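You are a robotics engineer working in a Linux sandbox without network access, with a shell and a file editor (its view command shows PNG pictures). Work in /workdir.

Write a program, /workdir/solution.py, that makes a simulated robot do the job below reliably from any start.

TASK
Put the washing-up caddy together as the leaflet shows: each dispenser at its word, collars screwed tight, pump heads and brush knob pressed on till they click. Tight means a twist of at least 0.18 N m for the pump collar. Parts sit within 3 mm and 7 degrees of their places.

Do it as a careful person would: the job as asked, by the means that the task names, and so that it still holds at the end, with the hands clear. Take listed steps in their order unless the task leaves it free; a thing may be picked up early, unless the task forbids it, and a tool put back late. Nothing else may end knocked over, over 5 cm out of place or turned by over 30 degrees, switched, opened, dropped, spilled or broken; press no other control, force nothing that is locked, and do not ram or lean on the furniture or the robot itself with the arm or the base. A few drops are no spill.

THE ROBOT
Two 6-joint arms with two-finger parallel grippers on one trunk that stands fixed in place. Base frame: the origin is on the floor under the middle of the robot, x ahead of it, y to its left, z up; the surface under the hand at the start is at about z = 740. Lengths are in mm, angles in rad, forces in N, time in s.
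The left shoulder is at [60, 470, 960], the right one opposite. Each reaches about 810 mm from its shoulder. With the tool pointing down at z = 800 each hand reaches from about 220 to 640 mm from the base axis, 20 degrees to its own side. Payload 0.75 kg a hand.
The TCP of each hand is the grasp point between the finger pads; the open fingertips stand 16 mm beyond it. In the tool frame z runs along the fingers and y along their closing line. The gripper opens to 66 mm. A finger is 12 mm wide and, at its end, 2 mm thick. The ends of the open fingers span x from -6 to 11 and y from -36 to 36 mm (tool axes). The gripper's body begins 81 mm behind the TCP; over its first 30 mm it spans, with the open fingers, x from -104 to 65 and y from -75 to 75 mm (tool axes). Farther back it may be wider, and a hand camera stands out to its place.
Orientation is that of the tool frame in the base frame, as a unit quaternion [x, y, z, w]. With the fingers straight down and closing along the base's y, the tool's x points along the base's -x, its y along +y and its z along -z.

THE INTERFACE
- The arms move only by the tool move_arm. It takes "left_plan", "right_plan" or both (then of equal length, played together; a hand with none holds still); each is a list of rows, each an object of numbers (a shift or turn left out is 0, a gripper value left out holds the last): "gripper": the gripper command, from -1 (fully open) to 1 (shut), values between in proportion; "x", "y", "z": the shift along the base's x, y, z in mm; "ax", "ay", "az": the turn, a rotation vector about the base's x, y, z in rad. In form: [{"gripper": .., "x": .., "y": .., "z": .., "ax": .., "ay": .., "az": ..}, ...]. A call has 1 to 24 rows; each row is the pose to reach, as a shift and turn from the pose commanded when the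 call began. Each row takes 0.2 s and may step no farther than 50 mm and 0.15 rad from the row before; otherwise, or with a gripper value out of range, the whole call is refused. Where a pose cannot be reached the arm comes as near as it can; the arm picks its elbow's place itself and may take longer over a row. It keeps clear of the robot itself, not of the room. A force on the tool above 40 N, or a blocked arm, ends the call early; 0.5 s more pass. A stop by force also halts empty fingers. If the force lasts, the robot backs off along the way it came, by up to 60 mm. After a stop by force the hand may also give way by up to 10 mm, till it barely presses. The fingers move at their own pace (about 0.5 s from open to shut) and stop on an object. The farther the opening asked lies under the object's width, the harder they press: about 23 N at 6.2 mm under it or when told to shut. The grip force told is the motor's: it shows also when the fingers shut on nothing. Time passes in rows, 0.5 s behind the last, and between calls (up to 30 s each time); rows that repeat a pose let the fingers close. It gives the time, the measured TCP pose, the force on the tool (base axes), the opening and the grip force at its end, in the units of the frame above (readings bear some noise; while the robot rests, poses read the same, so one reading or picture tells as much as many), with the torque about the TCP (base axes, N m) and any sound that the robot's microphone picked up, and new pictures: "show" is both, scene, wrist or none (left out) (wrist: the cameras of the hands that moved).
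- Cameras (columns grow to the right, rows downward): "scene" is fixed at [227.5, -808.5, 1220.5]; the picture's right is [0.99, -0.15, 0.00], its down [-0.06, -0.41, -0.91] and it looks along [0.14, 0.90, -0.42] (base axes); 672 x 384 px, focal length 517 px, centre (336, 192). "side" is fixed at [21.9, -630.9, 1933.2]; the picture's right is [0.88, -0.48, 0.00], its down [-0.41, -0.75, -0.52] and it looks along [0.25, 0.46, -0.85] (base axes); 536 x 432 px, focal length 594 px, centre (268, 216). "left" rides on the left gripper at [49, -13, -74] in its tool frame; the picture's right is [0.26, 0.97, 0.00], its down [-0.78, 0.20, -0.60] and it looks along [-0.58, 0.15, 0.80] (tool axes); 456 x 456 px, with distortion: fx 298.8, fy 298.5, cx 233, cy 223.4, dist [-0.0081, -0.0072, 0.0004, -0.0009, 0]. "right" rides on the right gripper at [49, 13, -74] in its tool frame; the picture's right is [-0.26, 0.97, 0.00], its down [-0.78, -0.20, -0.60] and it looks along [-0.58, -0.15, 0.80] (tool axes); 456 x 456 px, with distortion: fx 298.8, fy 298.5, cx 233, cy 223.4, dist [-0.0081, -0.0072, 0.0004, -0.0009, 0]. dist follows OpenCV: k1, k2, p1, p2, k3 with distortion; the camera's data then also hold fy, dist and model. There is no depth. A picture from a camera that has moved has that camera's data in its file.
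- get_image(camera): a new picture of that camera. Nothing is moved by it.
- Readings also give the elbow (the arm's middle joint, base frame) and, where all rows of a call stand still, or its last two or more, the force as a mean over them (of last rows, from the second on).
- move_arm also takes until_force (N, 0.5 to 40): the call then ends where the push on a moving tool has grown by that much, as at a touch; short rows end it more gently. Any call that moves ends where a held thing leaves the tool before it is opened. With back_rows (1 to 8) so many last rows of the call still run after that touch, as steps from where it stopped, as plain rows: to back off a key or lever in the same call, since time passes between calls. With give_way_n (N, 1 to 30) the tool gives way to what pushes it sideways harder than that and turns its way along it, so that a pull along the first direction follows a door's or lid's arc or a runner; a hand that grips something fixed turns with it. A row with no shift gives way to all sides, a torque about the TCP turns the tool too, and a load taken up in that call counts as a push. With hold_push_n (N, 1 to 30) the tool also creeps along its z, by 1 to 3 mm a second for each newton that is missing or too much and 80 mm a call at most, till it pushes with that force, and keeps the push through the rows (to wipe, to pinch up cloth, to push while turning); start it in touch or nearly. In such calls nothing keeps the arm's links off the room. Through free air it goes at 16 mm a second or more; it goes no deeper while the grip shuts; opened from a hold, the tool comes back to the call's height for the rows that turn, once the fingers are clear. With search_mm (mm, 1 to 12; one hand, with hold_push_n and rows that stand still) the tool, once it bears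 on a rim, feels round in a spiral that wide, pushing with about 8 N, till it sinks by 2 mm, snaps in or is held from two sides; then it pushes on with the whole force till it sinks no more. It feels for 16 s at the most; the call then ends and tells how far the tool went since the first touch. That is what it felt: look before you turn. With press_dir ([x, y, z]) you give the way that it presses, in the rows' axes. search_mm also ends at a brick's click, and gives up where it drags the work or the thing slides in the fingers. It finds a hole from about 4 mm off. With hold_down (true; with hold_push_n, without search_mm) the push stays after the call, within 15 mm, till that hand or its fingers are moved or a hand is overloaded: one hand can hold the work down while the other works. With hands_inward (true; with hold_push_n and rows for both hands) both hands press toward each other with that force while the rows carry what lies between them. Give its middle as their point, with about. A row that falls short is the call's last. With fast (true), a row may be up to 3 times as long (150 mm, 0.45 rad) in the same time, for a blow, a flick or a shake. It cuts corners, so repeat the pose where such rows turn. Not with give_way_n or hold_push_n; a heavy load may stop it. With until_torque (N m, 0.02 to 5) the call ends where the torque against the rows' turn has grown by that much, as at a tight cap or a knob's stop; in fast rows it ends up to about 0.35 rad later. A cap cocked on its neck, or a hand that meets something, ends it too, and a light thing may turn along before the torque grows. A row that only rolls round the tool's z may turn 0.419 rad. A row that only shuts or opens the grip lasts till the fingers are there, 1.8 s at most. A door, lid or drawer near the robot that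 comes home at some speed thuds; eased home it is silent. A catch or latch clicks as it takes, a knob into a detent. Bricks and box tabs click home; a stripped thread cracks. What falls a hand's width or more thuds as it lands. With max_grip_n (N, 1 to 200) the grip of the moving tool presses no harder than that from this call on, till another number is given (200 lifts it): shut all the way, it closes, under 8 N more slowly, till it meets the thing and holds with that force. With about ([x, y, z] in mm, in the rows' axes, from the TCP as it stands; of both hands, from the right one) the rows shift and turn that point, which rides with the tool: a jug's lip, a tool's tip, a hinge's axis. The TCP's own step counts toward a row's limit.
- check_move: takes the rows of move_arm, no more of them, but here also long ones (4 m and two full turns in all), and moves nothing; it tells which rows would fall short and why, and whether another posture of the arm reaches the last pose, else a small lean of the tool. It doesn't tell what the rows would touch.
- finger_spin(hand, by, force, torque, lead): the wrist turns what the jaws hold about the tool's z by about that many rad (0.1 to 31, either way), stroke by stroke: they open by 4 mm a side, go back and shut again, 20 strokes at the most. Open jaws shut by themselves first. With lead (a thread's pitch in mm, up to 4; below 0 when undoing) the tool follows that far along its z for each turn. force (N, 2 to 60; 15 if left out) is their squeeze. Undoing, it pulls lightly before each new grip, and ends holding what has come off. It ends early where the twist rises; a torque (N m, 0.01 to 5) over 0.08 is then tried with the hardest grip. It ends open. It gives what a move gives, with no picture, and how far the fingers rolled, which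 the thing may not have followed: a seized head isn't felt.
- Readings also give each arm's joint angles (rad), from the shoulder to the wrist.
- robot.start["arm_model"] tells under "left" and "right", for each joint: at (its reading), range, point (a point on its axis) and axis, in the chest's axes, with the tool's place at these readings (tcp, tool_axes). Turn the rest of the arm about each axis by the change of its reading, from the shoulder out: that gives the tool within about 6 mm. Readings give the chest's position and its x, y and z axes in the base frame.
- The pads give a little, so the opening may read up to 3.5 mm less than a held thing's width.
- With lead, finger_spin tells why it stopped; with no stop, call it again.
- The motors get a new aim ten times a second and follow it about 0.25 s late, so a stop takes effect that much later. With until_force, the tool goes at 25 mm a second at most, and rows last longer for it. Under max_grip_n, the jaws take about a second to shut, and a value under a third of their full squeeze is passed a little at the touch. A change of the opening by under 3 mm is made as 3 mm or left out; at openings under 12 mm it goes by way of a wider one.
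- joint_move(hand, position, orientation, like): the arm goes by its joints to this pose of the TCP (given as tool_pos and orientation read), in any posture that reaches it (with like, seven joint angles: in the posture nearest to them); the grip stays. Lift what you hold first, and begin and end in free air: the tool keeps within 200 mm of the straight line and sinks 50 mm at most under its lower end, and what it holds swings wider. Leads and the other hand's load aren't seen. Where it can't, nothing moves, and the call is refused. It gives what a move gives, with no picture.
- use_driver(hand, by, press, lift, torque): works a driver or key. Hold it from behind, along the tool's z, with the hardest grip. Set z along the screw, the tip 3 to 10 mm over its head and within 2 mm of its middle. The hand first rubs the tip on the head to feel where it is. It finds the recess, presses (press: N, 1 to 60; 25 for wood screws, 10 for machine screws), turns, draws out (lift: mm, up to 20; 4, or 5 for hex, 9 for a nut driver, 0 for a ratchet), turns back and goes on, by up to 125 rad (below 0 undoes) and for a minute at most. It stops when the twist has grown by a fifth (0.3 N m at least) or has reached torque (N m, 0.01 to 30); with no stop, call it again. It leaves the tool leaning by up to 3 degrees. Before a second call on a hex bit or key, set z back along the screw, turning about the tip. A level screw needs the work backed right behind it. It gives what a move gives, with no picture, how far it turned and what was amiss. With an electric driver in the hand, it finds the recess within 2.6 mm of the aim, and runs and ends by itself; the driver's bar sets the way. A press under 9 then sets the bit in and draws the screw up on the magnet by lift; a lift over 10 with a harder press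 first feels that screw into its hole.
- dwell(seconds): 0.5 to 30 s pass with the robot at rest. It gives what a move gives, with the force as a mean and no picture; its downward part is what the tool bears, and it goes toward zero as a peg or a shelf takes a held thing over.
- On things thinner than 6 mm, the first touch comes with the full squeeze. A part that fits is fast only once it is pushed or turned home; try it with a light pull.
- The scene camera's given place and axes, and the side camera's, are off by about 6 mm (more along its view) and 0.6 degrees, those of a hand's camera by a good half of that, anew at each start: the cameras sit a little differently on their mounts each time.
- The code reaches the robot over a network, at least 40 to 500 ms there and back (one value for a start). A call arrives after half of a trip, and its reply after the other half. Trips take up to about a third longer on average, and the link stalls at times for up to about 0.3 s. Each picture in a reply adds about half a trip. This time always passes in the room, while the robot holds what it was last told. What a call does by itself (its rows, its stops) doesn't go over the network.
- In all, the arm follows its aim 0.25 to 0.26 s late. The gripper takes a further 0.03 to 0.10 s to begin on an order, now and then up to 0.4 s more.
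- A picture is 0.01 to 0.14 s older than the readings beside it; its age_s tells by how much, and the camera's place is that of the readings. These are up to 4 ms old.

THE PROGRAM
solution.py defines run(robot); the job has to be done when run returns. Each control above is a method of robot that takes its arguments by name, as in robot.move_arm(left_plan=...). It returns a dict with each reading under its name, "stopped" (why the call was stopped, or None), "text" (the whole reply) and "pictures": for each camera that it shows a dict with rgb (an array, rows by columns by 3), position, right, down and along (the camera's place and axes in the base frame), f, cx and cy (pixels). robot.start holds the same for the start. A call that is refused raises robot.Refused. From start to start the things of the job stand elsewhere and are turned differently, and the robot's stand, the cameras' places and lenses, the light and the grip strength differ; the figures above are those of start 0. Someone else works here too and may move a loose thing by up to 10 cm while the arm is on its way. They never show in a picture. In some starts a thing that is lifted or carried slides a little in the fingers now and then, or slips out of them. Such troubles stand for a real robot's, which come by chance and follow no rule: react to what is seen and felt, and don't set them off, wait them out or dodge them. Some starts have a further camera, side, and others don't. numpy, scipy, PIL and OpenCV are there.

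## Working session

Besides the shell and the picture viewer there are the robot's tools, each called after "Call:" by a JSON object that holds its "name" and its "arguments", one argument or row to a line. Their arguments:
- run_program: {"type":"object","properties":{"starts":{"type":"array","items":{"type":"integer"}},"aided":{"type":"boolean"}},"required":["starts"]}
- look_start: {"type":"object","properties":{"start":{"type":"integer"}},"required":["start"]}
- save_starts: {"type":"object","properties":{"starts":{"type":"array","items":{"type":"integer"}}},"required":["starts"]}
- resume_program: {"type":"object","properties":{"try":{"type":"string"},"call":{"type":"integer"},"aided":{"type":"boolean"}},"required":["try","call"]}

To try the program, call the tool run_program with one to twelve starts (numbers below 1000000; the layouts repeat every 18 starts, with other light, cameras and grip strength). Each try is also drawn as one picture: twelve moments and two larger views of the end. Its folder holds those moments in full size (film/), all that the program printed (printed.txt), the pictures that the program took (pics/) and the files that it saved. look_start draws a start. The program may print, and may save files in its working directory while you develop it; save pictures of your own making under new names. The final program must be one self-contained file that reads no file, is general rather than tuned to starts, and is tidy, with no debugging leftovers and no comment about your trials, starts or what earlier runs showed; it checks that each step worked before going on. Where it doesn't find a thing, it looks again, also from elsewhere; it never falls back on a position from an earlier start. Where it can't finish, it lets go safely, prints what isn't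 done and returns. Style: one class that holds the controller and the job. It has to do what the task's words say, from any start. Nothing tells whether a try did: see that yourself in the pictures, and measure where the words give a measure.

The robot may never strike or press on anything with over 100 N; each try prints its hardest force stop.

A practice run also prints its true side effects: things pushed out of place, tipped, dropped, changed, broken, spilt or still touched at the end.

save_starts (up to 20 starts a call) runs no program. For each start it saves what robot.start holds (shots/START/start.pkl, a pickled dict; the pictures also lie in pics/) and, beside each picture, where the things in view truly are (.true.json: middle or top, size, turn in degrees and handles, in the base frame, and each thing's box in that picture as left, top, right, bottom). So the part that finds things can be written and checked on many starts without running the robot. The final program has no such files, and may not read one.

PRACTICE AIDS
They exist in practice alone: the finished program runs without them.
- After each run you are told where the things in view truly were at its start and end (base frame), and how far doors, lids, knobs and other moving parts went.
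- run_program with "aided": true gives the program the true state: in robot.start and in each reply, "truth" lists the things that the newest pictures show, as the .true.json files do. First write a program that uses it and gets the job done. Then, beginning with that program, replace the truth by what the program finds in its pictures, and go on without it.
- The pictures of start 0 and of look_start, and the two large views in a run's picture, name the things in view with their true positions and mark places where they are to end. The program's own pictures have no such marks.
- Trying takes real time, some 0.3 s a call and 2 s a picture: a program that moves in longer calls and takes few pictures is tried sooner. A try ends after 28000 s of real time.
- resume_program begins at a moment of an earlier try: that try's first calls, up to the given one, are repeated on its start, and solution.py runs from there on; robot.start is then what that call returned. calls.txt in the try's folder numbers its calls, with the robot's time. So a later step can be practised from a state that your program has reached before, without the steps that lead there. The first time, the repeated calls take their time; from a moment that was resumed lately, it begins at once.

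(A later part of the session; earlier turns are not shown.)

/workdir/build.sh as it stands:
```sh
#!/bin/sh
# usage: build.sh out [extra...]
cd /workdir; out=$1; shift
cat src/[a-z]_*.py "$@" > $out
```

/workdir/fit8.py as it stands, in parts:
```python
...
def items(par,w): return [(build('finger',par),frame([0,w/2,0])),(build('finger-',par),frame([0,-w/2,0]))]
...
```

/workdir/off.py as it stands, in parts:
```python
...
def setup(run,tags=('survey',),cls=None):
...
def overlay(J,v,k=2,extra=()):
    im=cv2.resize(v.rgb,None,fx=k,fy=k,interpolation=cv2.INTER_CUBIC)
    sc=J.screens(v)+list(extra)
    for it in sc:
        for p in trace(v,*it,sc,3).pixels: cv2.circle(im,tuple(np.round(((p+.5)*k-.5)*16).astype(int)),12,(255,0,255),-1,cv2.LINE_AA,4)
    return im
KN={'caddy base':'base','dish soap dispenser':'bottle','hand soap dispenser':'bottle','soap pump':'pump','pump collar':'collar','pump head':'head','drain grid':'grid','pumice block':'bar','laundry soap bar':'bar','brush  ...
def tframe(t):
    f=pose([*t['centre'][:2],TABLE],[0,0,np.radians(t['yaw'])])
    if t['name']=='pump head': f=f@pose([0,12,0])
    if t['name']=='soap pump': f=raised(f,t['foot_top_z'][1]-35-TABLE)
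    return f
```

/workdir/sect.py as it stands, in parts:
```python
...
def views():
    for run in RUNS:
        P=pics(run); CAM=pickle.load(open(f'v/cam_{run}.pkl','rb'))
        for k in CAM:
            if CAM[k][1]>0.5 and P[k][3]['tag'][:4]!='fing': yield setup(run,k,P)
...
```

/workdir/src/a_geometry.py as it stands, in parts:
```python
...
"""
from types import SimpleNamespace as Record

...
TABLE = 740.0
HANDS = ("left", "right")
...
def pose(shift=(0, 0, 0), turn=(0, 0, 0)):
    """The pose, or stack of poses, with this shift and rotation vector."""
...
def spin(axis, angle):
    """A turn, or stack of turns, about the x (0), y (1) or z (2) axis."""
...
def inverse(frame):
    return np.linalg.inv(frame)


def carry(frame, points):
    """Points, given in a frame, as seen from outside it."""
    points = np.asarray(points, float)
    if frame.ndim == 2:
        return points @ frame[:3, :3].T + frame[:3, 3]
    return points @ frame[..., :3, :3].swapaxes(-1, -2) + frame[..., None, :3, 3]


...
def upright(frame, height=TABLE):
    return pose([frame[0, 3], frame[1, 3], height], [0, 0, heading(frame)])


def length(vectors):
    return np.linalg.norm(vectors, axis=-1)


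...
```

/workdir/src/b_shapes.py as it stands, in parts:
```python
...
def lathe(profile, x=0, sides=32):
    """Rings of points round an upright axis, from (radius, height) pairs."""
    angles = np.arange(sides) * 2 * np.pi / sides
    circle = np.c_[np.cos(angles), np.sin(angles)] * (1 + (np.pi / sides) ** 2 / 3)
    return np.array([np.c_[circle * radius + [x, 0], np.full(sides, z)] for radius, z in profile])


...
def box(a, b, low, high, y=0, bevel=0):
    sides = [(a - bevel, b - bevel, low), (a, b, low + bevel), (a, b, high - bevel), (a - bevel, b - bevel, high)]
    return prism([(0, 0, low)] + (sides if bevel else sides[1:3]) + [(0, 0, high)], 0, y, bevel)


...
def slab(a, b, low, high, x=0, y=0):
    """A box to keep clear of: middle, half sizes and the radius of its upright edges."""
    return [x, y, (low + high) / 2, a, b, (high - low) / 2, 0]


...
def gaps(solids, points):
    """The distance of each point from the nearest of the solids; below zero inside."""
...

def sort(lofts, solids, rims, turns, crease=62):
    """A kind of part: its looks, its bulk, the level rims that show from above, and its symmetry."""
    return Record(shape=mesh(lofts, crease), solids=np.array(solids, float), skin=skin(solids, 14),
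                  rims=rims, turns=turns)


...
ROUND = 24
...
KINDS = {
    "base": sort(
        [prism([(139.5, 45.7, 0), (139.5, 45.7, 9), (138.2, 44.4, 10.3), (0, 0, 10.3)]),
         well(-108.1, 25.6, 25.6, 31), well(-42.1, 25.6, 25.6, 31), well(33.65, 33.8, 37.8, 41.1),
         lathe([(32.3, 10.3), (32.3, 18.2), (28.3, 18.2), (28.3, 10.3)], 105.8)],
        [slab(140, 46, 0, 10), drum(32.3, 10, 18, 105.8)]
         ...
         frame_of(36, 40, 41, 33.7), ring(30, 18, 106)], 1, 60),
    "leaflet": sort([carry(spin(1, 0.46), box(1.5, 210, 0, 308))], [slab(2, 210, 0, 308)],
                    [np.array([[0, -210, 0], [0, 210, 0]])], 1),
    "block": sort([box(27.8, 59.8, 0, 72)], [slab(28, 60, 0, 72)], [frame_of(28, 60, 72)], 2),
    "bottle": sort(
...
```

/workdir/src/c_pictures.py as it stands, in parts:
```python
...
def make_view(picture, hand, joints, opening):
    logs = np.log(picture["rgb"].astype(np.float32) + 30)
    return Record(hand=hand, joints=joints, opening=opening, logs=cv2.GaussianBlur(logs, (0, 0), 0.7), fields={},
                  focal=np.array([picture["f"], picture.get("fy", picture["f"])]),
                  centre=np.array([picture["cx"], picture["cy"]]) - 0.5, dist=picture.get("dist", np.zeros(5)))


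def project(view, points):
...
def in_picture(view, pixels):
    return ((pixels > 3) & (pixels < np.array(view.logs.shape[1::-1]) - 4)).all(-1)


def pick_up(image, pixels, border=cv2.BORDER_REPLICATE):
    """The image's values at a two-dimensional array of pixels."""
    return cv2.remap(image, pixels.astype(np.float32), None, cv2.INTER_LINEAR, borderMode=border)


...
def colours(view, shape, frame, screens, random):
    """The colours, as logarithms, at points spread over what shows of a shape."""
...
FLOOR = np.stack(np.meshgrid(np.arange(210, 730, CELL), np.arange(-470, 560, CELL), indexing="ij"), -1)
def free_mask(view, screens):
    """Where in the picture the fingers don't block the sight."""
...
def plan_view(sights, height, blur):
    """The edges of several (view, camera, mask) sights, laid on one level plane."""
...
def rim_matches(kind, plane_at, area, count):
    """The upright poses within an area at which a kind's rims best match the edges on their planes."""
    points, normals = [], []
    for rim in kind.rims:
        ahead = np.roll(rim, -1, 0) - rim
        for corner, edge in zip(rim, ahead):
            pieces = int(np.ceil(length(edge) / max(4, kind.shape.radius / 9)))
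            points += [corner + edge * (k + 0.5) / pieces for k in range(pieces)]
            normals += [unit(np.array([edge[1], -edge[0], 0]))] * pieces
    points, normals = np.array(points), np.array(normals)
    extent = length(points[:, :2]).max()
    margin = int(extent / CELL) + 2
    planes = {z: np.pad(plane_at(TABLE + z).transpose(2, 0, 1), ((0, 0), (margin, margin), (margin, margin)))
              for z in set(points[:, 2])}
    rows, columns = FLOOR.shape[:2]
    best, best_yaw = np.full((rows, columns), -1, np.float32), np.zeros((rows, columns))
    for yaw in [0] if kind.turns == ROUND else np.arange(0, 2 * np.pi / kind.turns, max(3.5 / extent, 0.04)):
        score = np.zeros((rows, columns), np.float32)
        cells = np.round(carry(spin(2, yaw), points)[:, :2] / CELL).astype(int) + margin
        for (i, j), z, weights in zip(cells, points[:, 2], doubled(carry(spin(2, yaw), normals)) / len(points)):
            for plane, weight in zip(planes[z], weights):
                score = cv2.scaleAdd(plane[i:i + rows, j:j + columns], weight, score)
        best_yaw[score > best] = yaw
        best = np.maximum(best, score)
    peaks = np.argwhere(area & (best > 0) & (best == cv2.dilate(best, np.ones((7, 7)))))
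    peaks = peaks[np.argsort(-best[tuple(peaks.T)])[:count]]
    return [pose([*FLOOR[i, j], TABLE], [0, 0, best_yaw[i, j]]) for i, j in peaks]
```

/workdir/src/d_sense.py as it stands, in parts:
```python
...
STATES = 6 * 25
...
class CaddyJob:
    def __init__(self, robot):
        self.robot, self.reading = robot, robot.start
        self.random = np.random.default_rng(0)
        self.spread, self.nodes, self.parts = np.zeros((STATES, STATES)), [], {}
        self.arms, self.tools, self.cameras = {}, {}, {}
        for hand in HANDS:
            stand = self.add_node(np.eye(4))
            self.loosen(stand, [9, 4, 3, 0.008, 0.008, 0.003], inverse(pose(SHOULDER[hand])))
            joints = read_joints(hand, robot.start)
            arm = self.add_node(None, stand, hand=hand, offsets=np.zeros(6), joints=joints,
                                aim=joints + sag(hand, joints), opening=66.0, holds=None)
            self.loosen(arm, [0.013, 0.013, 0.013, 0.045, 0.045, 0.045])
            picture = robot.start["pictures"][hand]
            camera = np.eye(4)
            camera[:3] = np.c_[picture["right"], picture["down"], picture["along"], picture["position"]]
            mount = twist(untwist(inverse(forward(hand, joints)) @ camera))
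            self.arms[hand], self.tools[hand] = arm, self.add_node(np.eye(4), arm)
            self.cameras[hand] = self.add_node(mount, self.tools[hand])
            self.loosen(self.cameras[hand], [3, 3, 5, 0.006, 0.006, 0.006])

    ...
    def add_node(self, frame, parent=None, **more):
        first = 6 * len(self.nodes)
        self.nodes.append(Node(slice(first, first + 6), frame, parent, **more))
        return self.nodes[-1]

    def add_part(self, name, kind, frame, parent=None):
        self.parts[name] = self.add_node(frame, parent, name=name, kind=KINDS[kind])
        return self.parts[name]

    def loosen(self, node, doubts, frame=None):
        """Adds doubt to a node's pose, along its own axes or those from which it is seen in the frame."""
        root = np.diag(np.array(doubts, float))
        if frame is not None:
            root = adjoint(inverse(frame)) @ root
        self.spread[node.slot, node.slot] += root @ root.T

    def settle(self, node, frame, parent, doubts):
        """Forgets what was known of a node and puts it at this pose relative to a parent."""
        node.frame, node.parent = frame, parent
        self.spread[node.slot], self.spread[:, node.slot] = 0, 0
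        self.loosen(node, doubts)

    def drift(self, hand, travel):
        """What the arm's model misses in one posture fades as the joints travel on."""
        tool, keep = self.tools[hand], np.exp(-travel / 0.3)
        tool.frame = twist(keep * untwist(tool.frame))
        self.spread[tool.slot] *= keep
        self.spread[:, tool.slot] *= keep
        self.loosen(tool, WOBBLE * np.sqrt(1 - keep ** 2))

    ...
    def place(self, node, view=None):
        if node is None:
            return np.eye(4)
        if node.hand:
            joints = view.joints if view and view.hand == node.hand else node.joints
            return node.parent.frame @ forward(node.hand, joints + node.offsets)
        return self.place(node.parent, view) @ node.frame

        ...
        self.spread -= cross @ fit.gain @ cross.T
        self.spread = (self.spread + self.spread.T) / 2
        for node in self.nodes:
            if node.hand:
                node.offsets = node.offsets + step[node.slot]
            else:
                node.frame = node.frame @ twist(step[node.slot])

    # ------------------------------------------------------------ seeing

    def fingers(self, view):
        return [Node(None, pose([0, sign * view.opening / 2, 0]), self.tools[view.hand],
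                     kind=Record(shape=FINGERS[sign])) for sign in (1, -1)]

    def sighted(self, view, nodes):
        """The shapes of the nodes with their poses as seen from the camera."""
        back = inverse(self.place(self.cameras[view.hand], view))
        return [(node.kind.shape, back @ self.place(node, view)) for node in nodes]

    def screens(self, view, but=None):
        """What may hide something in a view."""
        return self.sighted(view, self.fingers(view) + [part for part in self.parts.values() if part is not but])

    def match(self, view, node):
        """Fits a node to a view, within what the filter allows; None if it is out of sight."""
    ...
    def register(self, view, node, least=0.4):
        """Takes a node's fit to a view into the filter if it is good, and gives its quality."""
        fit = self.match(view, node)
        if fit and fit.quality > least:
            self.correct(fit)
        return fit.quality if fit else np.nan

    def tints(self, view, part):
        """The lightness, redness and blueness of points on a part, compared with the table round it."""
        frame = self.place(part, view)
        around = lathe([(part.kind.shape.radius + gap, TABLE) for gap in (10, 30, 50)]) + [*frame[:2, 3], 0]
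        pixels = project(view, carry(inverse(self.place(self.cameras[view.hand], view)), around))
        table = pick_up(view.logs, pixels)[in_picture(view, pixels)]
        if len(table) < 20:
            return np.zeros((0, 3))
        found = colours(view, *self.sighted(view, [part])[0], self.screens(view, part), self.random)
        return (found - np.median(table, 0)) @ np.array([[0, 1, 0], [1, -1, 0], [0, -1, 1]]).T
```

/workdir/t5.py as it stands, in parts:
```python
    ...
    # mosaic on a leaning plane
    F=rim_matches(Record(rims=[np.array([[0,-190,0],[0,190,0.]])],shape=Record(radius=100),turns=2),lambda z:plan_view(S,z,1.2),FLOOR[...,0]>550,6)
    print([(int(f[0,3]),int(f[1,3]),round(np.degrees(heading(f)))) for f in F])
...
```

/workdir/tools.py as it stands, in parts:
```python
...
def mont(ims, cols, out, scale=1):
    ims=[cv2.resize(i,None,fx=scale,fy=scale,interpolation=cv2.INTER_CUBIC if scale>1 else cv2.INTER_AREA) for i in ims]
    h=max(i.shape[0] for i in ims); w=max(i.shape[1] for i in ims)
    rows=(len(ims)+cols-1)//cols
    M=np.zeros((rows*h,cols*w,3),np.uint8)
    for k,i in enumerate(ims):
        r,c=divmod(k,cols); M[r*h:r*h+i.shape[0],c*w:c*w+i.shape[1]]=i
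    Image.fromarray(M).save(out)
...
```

View /workdir/v/a.png

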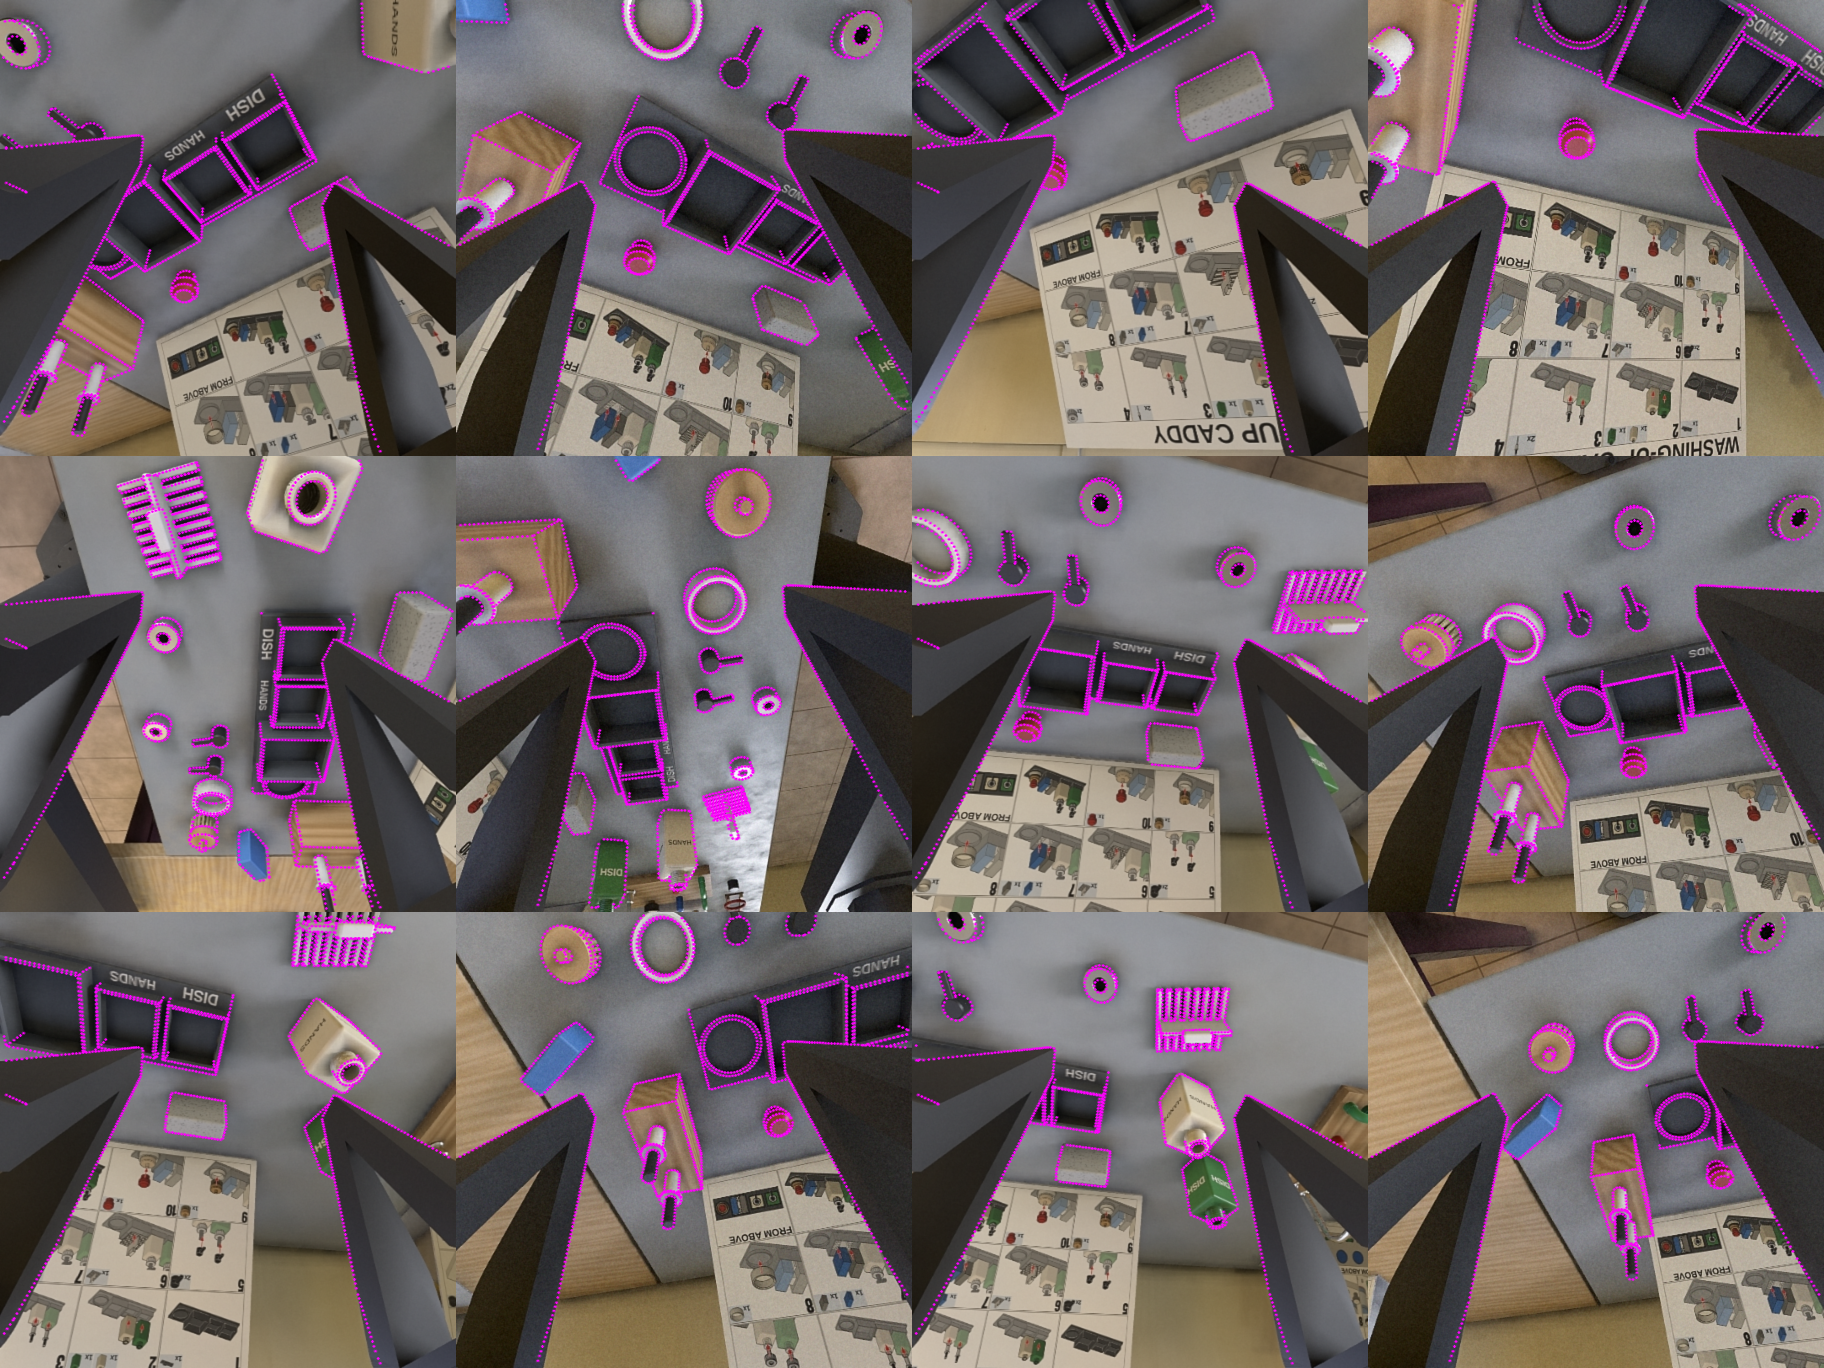

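```bash
cd /workdir; python - <<'E'
s=open('src/c_pictures.py').read()
s=s.replace("    for yaw in [0] if kind.turns == ROUND else np.arange(0, 2 * np.pi / kind.turns, max(3.5 / extent, 0.04)):","    for yaw in np.arange(-kind.swing, kind.swing, max(3.5 / extent, 0.03)) if kind.turns < ROUND else [0]:")
open('src/c_pictures.py','w').write(s)
s=open('src/b_shapes.py').read()
s=s.replace("def sort(lofts, solids, rims, turns, crease=62):","def sort(lofts, solids, rims, turns, crease=62, swing=np.pi):").replace("rims=rims, turns=turns)","rims=rims, turns=turns, swing=swing / turns)")
open('src/b_shapes.py','w').write(s)
E
sed -i 's/turns=2)/turns=1,swing=.3)/' t5.py; python t5.py 2>&1 | grep -v -i warn
```

```text
  ims.append(np.nan_to_num(np.nanmean(acc,0)).astype(np.uint8))
[(652, 36, 0), (652, 24, 0), (652, 2, 0), (652, 14, 0), (652, 58, 0), (652, 80, 0)]
[(682, 24, 0), (682, 2, 0), (682, 14, 0), (682, -8, 0), (682, -18, 0), (682, 56, 0)]
[(680, 92, 3), (678, 118, 3), (680, 108, 3), (678, 140, 3), (678, 130, 3), (682, 66, 3)]
[(682, -70, 0), (682, -60, 0), (682, -48, 0), (682, -16, 0), (680, 12, 2), (682, -102, 0)]
```

View /workdir/v/a.png

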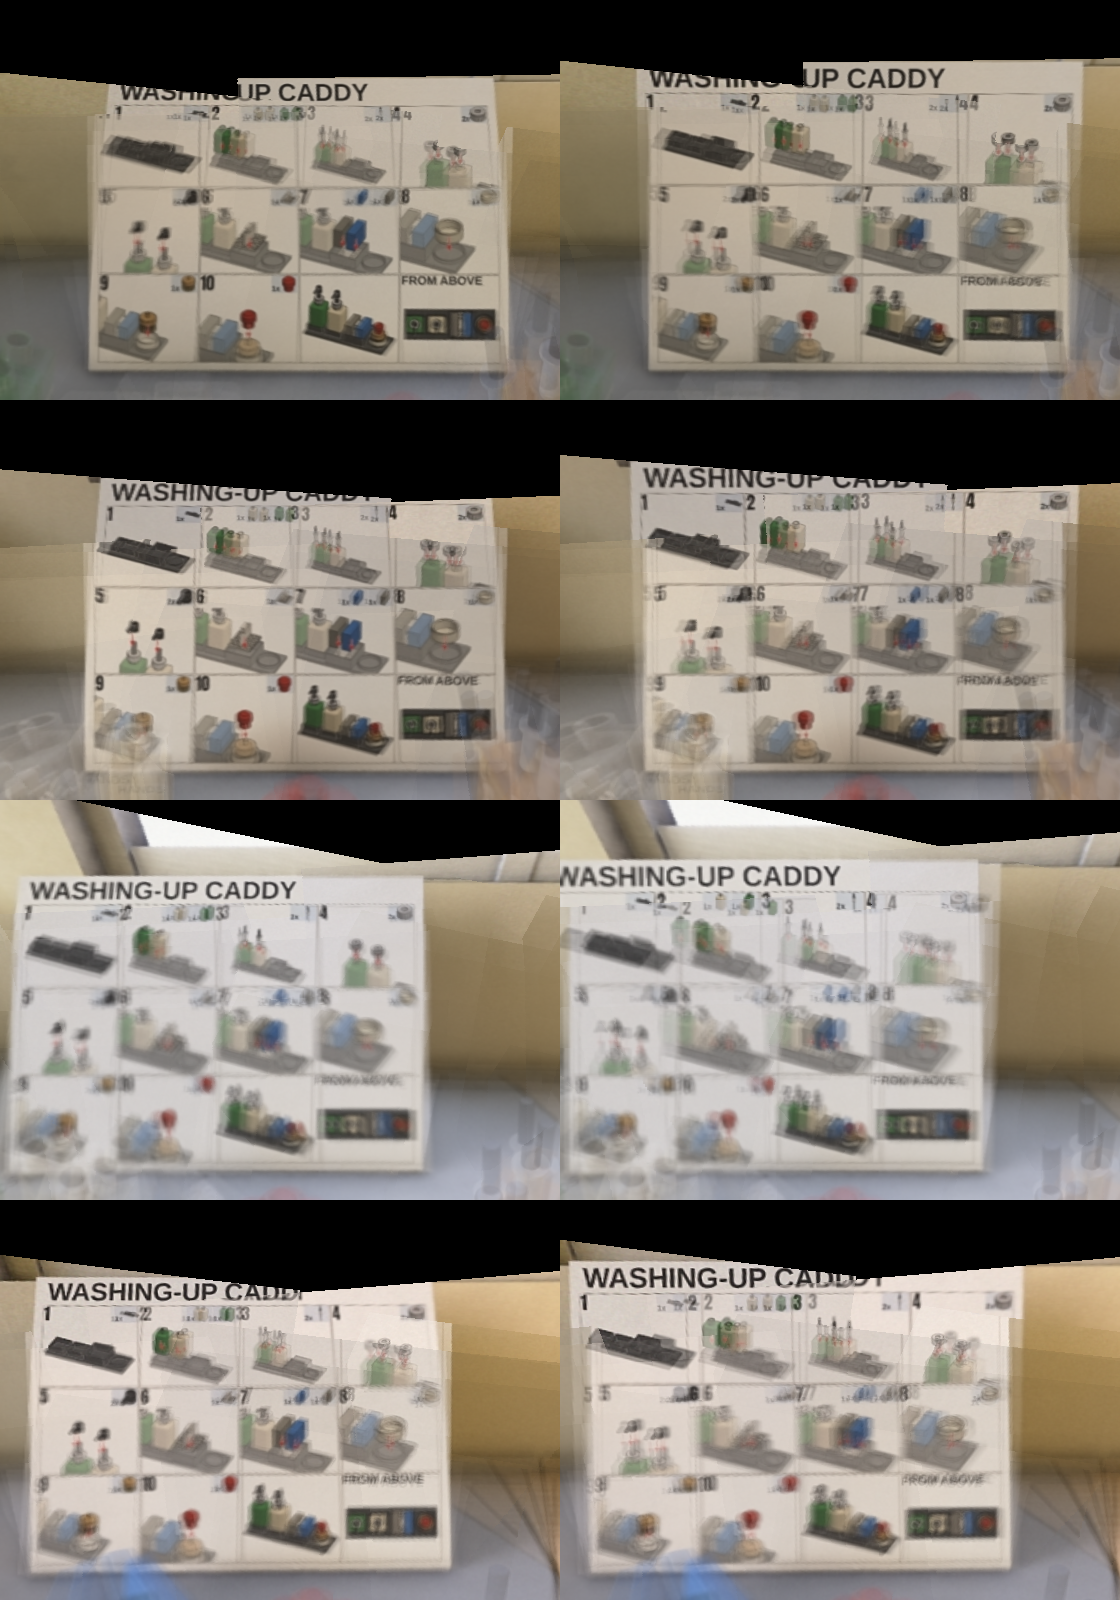

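```bash
cd /workdir; python - <<'E'
s=open('src/b_shapes.py').read()
s=s.replace('''    "leaflet": sort([carry(spin(1, 0.46), box(1.5, 210, 0, 308))], [slab(2, 210, 0, 308)],
                    [np.array([[0, -210, 0], [0, 210, 0]])], 1),
''','')
s=s.replace("def sort(lofts, solids, rims, turns, crease=62, swing=np.pi):","def sort(lofts, solids, rims, turns, crease=62):").replace("swing=swing / turns)","swing=np.pi / turns)")
s+='''LEAFLET_FOOT = Record(rims=[np.array([[0, -200, 1], [0, 200, 1]])], turns=1, swing=0.3)

# Each part's kind, and its lightness, redness and blueness compared with the table.
PARTS = {
    "base": ("base", -0.55, -0.02, 0.04),
    "pump block": ("block", 0, 0.17, -0.21),
    "DISH dispenser": ("bottle", -0.25, -0.27, -0.29),
    "HANDS dispenser": ("bottle", 0.18, 0.07, -0.13),
    "soap": ("bar", -0.06, -0.28, 0.31),
    "brush": ("brush", 0.03, 0.16, -0.24),
    "knob": ("knob", -0.48, 0.55, -0.09),
    "grid": ("grid", 0.05, 0.02, -0.01),
    "dish": ("dish", 0.09, 0.02, -0.02),
    "pumice": ("bar", 0.15, 0.02, -0.04),
    "first head": ("head", -0.6, 0, 0.02),
    "second head": ("head", -0.6, 0, 0.02),
    "first collar": ("collar", -0.08, 0.03, -0.04),
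    "second collar": ("collar", -0.08, 0.03, -0.04),
    "first pump": ("pump", 0.08, 0.02, -0.02),
    "second pump": ("pump", 0.08, 0.02, -0.02),
}
'''
open('src/b_shapes.py','w').write(s)
s=open('src/c_pictures.py').read()
s=s.replace('''    points, normals = [], []
    for rim in kind.rims:''','''    points, normals = [], []
    extent = length(np.concatenate(kind.rims)[:, :2]).max()
    for rim in kind.rims:''').replace("max(4, kind.shape.radius / 9)","max(4, extent / 9)").replace("    extent = length(points[:, :2]).max()\n","")
s=s.replace("opening=opening, logs=cv2.GaussianBlur(logs, (0, 0), 0.7), fields={},","opening=opening, logs=cv2.GaussianBlur(logs, (0, 0), 0.7), fields={},")
open('src/c_pictures.py','w').write(s)

s=open('src/d_sense.py').read()
s=s.replace('''        self.spread, self.nodes, self.parts = np.zeros((STATES, STATES)), [], {}
''','''        self.spread, self.nodes, self.leaflet = np.zeros((STATES, STATES)), [], None
        self.parts = {name: self.add_node(np.eye(4), name=name, kind=KINDS[kind], tint=np.array(tint), found=False)
                      for name, (kind, *tint) in PARTS.items()}
''')
a=s.index('    def add_part'); b=s.index('    def loosen')
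s=s[:a]+s[b:]
s=s.replace("[part for part in self.parts.values() if part is not but]","self.known(but)")
s=s.replace('''    # ------------------------------------------------------------ seeing
''','''    @contextmanager
    def supposing(self):
        """Whatever the filter takes in within this block is forgotten afterwards."""
        spread, states = self.spread.copy(), [dict(vars(node)) for node in self.nodes]
        yield
        self.spread = spread
        for node, state in zip(self.nodes, states):
            vars(node).update(state)

    def known(self, *but):
        return [part for part in self.parts.values() if part.found and part not in but]

    def stand_at(self, part, frame, doubt):
        """Takes a part to stand on the table at about this pose."""
        swing = 0 if part.kind.turns == ROUND else doubt / part.kind.shape.radius
        self.settle(part, upright(frame), None, [doubt, doubt, 0.15, 0.002, 0.002, swing])
        part.found = True

    # ------------------------------------------------------------ seeing
''')
a=s.index('    def tints(self')
s=s[:a]+'''    def likeness(self, view, part):
        """How much of a part's outline is filled with its colour, judged against the table round it."""
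        frame = self.place(part, view)
        around = lathe([(part.kind.shape.radius + gap, TABLE) for gap in (10, 30, 50)]) + [*frame[:2, 3], 0]
        pixels = project(view, carry(inverse(self.place(self.cameras[view.hand], view)), around))
        table = pick_up(view.logs, pixels)[in_picture(view, pixels)]
        found = colours(view, *self.sighted(view, [part])[0], self.screens(view, part), self.random)
        if len(table) < 10 or len(found) < 5:
            return 0.3
        tints = (found - np.median(table, 0)) @ np.array([[0, 1, 0], [1, -1, 0], [0, -1, 1]]).T
        slack = [0.3, 0.06, 0.08] + np.array([0, 0.35, 0.35]) * abs(part.tint)
        return np.mean(np.exp(-0.5 * (((tints - part.tint) / slack) ** 2).sum(1)))

    def review(self, views, parts):
        """Takes in what earlier views show of these parts."""
        for view in views:
            self.drift(view.hand, np.inf)
            for part in parts:
                self.register(view, part)

    def judge(self, part, frame, views, doubt):
        """How well the views bear out that a part stands at about this pose, and the pose that they give."""
        with self.supposing():
            self.stand_at(part, frame, doubt)
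            self.review(views, [part])
            fits = [(self.match(view, part), view) for view in views]
            fits = [(fit.quality * self.likeness(view, part) ** 0.5, min(fit.count / part.kind.shape.radius, 2))
                    for fit, view in fits if fit and fit.count]
            score = sum(quality * weight for quality, weight in fits) / (0.3 + sum(weight for _, weight in fits))
            return score, part.frame

    def planes(self, views, blur):
        """The edges of the views on a level plane, as a function of its height."""
        sights = [(view, self.place(self.cameras[view.hand], view),
                   free_mask(view, self.sighted(view, self.fingers(view)))) for view in views]
        return lru_cache(None)(lambda height: plan_view(sights, height, blur))

    def vacant(self, part):
        """The cells of the table at which a part could stand."""
        cells = np.dstack([FLOOR, np.full(FLOOR.shape[:2], TABLE + 5)])
        least = part.kind.solids[0, 3:5].min() - 3
        free = carry(inverse(self.leaflet), cells)[..., 0] < -least
        for other in self.known(part):
            if other.parent is None:
                free &= gaps(other.kind.solids[:1], carry(inverse(other.frame), cells)) > least
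        return free

    def find(self, part, views, planes, area=True):
        """Searches the views for a part that stands on the table, and tells whether it is there."""
        trials = [self.judge(part, frame, views, 2.5)
                  for frame in rim_matches(part.kind, planes, area & self.vacant(part), 6)]
        score, frame = max(trials, key=lambda trial: trial[0], default=(0, None))
        self.note(part.name, [(round(s, 2), f[:2, 3].round()) for s, f in sorted(trials, key=lambda t: -t[0])[:3]])
        if score > 0.3:
            self.stand_at(part, frame, 2)
            self.review(views, [part])
        return score > 0.3

    def find_base(self, views):
        """Finds the base while the arms' errors are still unknown, from the views toward the middle."""
        base, everywhere = self.parts["base"], np.ones(FLOOR.shape[:2], bool)
        trials = [self.judge(base, frame, [view] + [other for other in views[:4] if other is not view], 15)
                  for view in views[:2] for frame in rim_matches(base.kind, self.planes([view], 2.5), everywhere, 2)]
        score, frame = max(trials, key=lambda trial: trial[0], default=(0, None))
        self.note("base", [(round(s, 2), f[:2, 3].round()) for s, f in sorted(trials, key=lambda t: -t[0])[:4]])
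        if score > 0.3:
            self.stand_at(base, frame, 15)
            self.review(views, [base])
        return score > 0.3

    def take_stock(self, views):
        """Finds the leaflet and all parts that are still missing, and tells whether none is left."""
        base, block = self.parts["base"], self.parts["pump block"]
        if not (base.found or self.find_base(views)):
            return False
        planes = self.planes(views, 1.2)
        behind = (FLOOR[..., 0] > base.frame[0, 3] + 50) & (abs(FLOOR[..., 1]) < 200)
        self.leaflet = rim_matches(LEAFLET_FOOT, planes, behind, 1)[0]
        for part in self.parts.values():
            if not part.found and part.kind is not KINDS["pump"]:
                self.find(part, views, planes)
        if block.found:
            for name, side in (("first pump", 30), ("second pump", -30)):
                self.settle(self.parts[name], pose([0, side, 111]), block, [0.6, 0.6, 0.5, 0.01, 0.01, 0])
                self.parts[name].found = True
        self.review(views, self.known())
        return all(part.found for part in self.parts.values())

    def note(self, *words):
        pass
'''
open('src/d_sense.py','w').write(s)
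s=open('src/a_geometry.py').read().replace("from types import","from contextlib import contextmanager\nfrom functools import lru_cache\nfrom types import")
open('src/a_geometry.py','w').write(s)
E
cat > t4.py <<'E'
from off import *
class D(CaddyJob):
    def note(s,n,l): print(f'  {n:16s}',*[f'{a:.2f}({b[0]:.0f},{b[1]:.0f})' for a,b in l])
for run in ('005_start7','005_start12','005_start17','005_start8'):
    J,V,T=setup(run,cls=D)
    for h in HANDS:
        for v in [v for v in V if v.hand==h][:4]:
            for f in J.fingers(v): J.register(v,f)
    order=[5,16,7,18,2,13,0,11,1,12,6,17,10,21]
    t0=time.time()
    print(run,J.take_stock([V[i] for i in order]),time.time()-t0,J.leaflet[:2,3])
    print(np.array([min(length(J.place(p)[:2,3]-tframe(t)[:2,3]) for t in T if KN.get(t['name'])==PARTS[n][0]) for n,p in J.parts.items()]).round(1))
E
python t4.py
```

```text
  base             0.52(455,3) 0.52(457,5) 0.43(464,21) 0.25(451,155)
  pump block       0.55(534,-196) 0.15(216,-115) 0.10(254,-102)
  DISH dispenser   0.50(552,316) 0.12(429,248) 0.03(449,503)
  HANDS dispenser  0.60(429,248) 0.16(232,-254) 0.16(450,502)
  soap             0.63(413,-279) 0.08(555,130) 0.08(373,516)
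  brush            0.62(331,-222) 0.11(421,506) 0.11(380,540)
  knob             0.55(561,-65) 0.07(448,480) 0.06(320,548)
  grid             0.57(334,226) 0.57(334,228) 0.56(334,225)
  dish             0.59(349,-140) 0.18(510,558) 0.18(437,486)
  pumice           0.61(555,130) 0.28(578,130) 0.18(254,440)
  first head       0.62(365,-16) 0.58(356,-72) 0.13(282,-1)
  second head      0.59(356,-72) 0.12(282,-1) 0.11(318,122)
  first collar     0.49(314,126) 0.45(287,-2) 0.17(395,463)
  second collar    0.46(287,-2) 0.21(547,486) 0.17(396,462)
005_start7 True 35.50958275794983 [642.  40.]
[10.7  9.  14.7 13.   8.2  8.4 10.5 11.9  9.4 12.9 10.5  9.3 11.6 10.3  9.2  9.2]
  base             0.47(482,-7) 0.46(488,-12) 0.42(488,-19) 0.24(488,66)
  pump block       0.47(582,-212) 0.18(226,-110) 0.12(260,-112)
  DISH dispenser   0.45(483,303) 0.09(607,158) 0.05(480,422)
  HANDS dispenser  0.50(608,158) 0.17(454,536) 0.11(478,422)
  soap             0.78(426,-230) 0.13(426,182) 0.07(264,-124)
  brush            0.58(323,-167) 0.20(365,-295) 0.16(234,-268)
  knob             0.59(614,-6) 0.13(559,452) 0.07(584,-22)
  grid             0.42(599,258) 0.14(414,526) 0.13(426,528)
  dish             0.58(365,-300) 0.17(559,525) 0.13(552,458)
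  pumice           0.72(426,182) 0.18(536,516) 0.08(506,466)
  first head       0.65(293,-109) 0.64(288,-28) 0.24(333,527)
  second head      0.65(288,-28) 0.23(332,529) 0.20(334,548)
  first collar     0.53(331,107) 0.50(381,43) 0.18(526,544)
  second collar    0.51(380,43) 0.19(527,544) 0.17(334,522)
005_start12 True 33.79146862030029 [676.  18.]
[5.7 4.7 6.  5.1 5.1 5.1 5.7 5.4 5.3 5.6 5.7 5.6 5.8 5.  4.9 5.1]
  base             0.44(459,101) 0.43(461,91) 0.22(456,38) 0.12(692,58)
  pump block       0.47(558,-132) 0.29(240,406) 0.29(238,413)
  DISH dispenser   0.39(552,398) 0.09(392,550) 0.09(575,280)
  HANDS dispenser  0.44(576,280) 0.13(392,550) 0.12(638,20)
  soap             0.67(287,-201) 0.07(652,19) 0.07(576,149)
  brush            0.54(434,-118) 0.16(236,-212) 0.11(392,536)
  knob             0.43(600,78) 0.05(220,-148) 0.05(486,294)
  grid             0.43(386,396) 0.29(363,385) 0.20(395,365)
  dish             0.55(327,-74) 0.17(244,374) 0.12(442,550)
  pumice           0.43(577,149) 0.26(226,-91) 0.22(652,18)
  first head       0.66(345,-4) 0.56(329,86) 0.12(320,186)
  second head      0.56(329,86) 0.13(248,-96) 0.12(320,186)
  first collar     0.48(316,190) 0.37(492,297) 0.17(250,498)
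  second collar    0.36(492,297) 0.18(250,498) 0.14(248,-50)
005_start17 True 33.11194586753845 [674. 158.]
[3.9 4.8 5.3 6.  3.2 4.  4.8 4.5 3.5 5.2 3.1 2.3 3.3 4.4 5.7 6.2]
  base             0.47(478,15) 0.46(485,17) 0.45(481,16) 0.44(477,22)
  pump block       0.57(466,-232) 0.18(392,504) 0.16(392,527)
  DISH dispenser   0.42(366,261) 0.06(634,-168) 0.06(457,222)
  HANDS dispenser  0.41(458,223) 0.16(457,499) 0.15(634,-168)
  soap             0.62(602,71) 0.08(375,510) 0.07(565,247)
  brush            0.59(327,-187) 0.17(542,518) 0.08(390,446)
  knob             0.52(598,-82) 0.08(549,532) 0.08(327,544)
  grid             0.12(440,522) 0.11(424,520) 0.09(396,522)
  dish             0.37(370,-335) 0.24(560,334) 0.19(494,492)
  pumice           0.39(565,247) 0.09(508,464) 0.09(344,516)
  first head       0.61(384,-73) 0.48(462,-154) 0.12(357,52)
  second head      0.49(462,-154) 0.12(364,45) 0.11(357,52)
  first collar     0.45(360,49) 0.31(332,106) 0.21(563,482)
  second collar    0.30(332,106) 0.23(563,485) 0.23(565,516)
005_start8 False 34.413185119628906 [676.  -4.]
[  5.3   4.2   5.2   5.6   5.    4.7   5.3 688.8   4.4   6.9   4.3   4.4   5.3   4.9   4.3   4.3]
```

```bash
cd /workdir; cat > t5.py <<'E'
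from off import *
import cProfile,pstats
J,V,T=setup('005_start8')
print([t['centre'] for t in T if t['name']=='drain grid'])
for h in HANDS:
    for v in [v for v in V if v.hand==h][:4]:
        for f in J.fingers(v): J.register(v,f)
order=[5,16,7,18,2,13,0,11,1,12,6,17,10,21]
cProfile.run('J.take_stock([V[i] for i in order])','v/prof')
pstats.Stats('v/prof').sort_stats('cumtime').print_stats(22)
tools.mont([overlay(J,V[i],1) for i in range(11)],4,'v/a.png',.8)
E
python t5.py | cut -c1-150 | grep -v '^$' | head -32
```

```text
[[604.0, 331.0, 768.0]]
Thu Dec 24 14:11:34 2026    v/prof
         16438233 function calls (15858843 primitive calls) in 55.287 seconds
   Ordered by: cumulative time
   List reduced from 295 to 22 due to restriction <22>
   ncalls  tottime  percall  cumtime  percall filename:lineno(function)
        1    0.000    0.000   55.287   55.287 {built-in method builtins.exec}
        1    0.000    0.000   55.287   55.287 <string>:1(<module>)
        1    0.001    0.001   55.286   55.286 /workdir/job.py:819(take_stock)
       13    0.002    0.000   46.610    3.585 /workdir/job.py:796(find)
     2608    0.182    0.000   41.083    0.016 /workdir/job.py:731(match)
       82    0.010    0.000   38.417    0.469 /workdir/job.py:769(judge)
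     2608    0.037    0.000   34.756    0.013 /workdir/job.py:507(best_fit)
       96    0.009    0.000   26.303    0.274 /workdir/job.py:762(review)
     1500    0.007    0.000   25.856    0.017 /workdir/job.py:742(register)
      231    1.242    0.005   20.665    0.089 /workdir/job.py:487(search_outline)
     5897    0.666    0.000   11.424    0.002 /workdir/job.py:434(trace)
    19981   10.187    0.001   10.917    0.001 /workdir/job.py:398(project)
       16    0.882    0.055   10.569    0.661 /workdir/job.py:563(rim_matches)
     1180    0.626    0.001   10.275    0.009 /workdir/job.py:464(fit_outline)
    43786    1.401    0.000    7.715    0.000 /workdir/job.py:244(hides)
        1    0.000    0.000    6.123    6.123 /workdir/job.py:807(find_base)
   235764    5.539    0.000    5.539    0.000 {method 'reduce' of 'numpy.ufunc' objects}
   157704    5.514    0.000    5.514    0.000 {scaleAdd}
    72730    4.229    0.000    4.259    0.000 /workdir/job.py:56(carry)
       23    0.000    0.000    3.952    0.172 /workdir/job.py:784(<lambda>)
       23    1.342    0.058    3.951    0.172 /workdir/job.py:544(plan_view)
```

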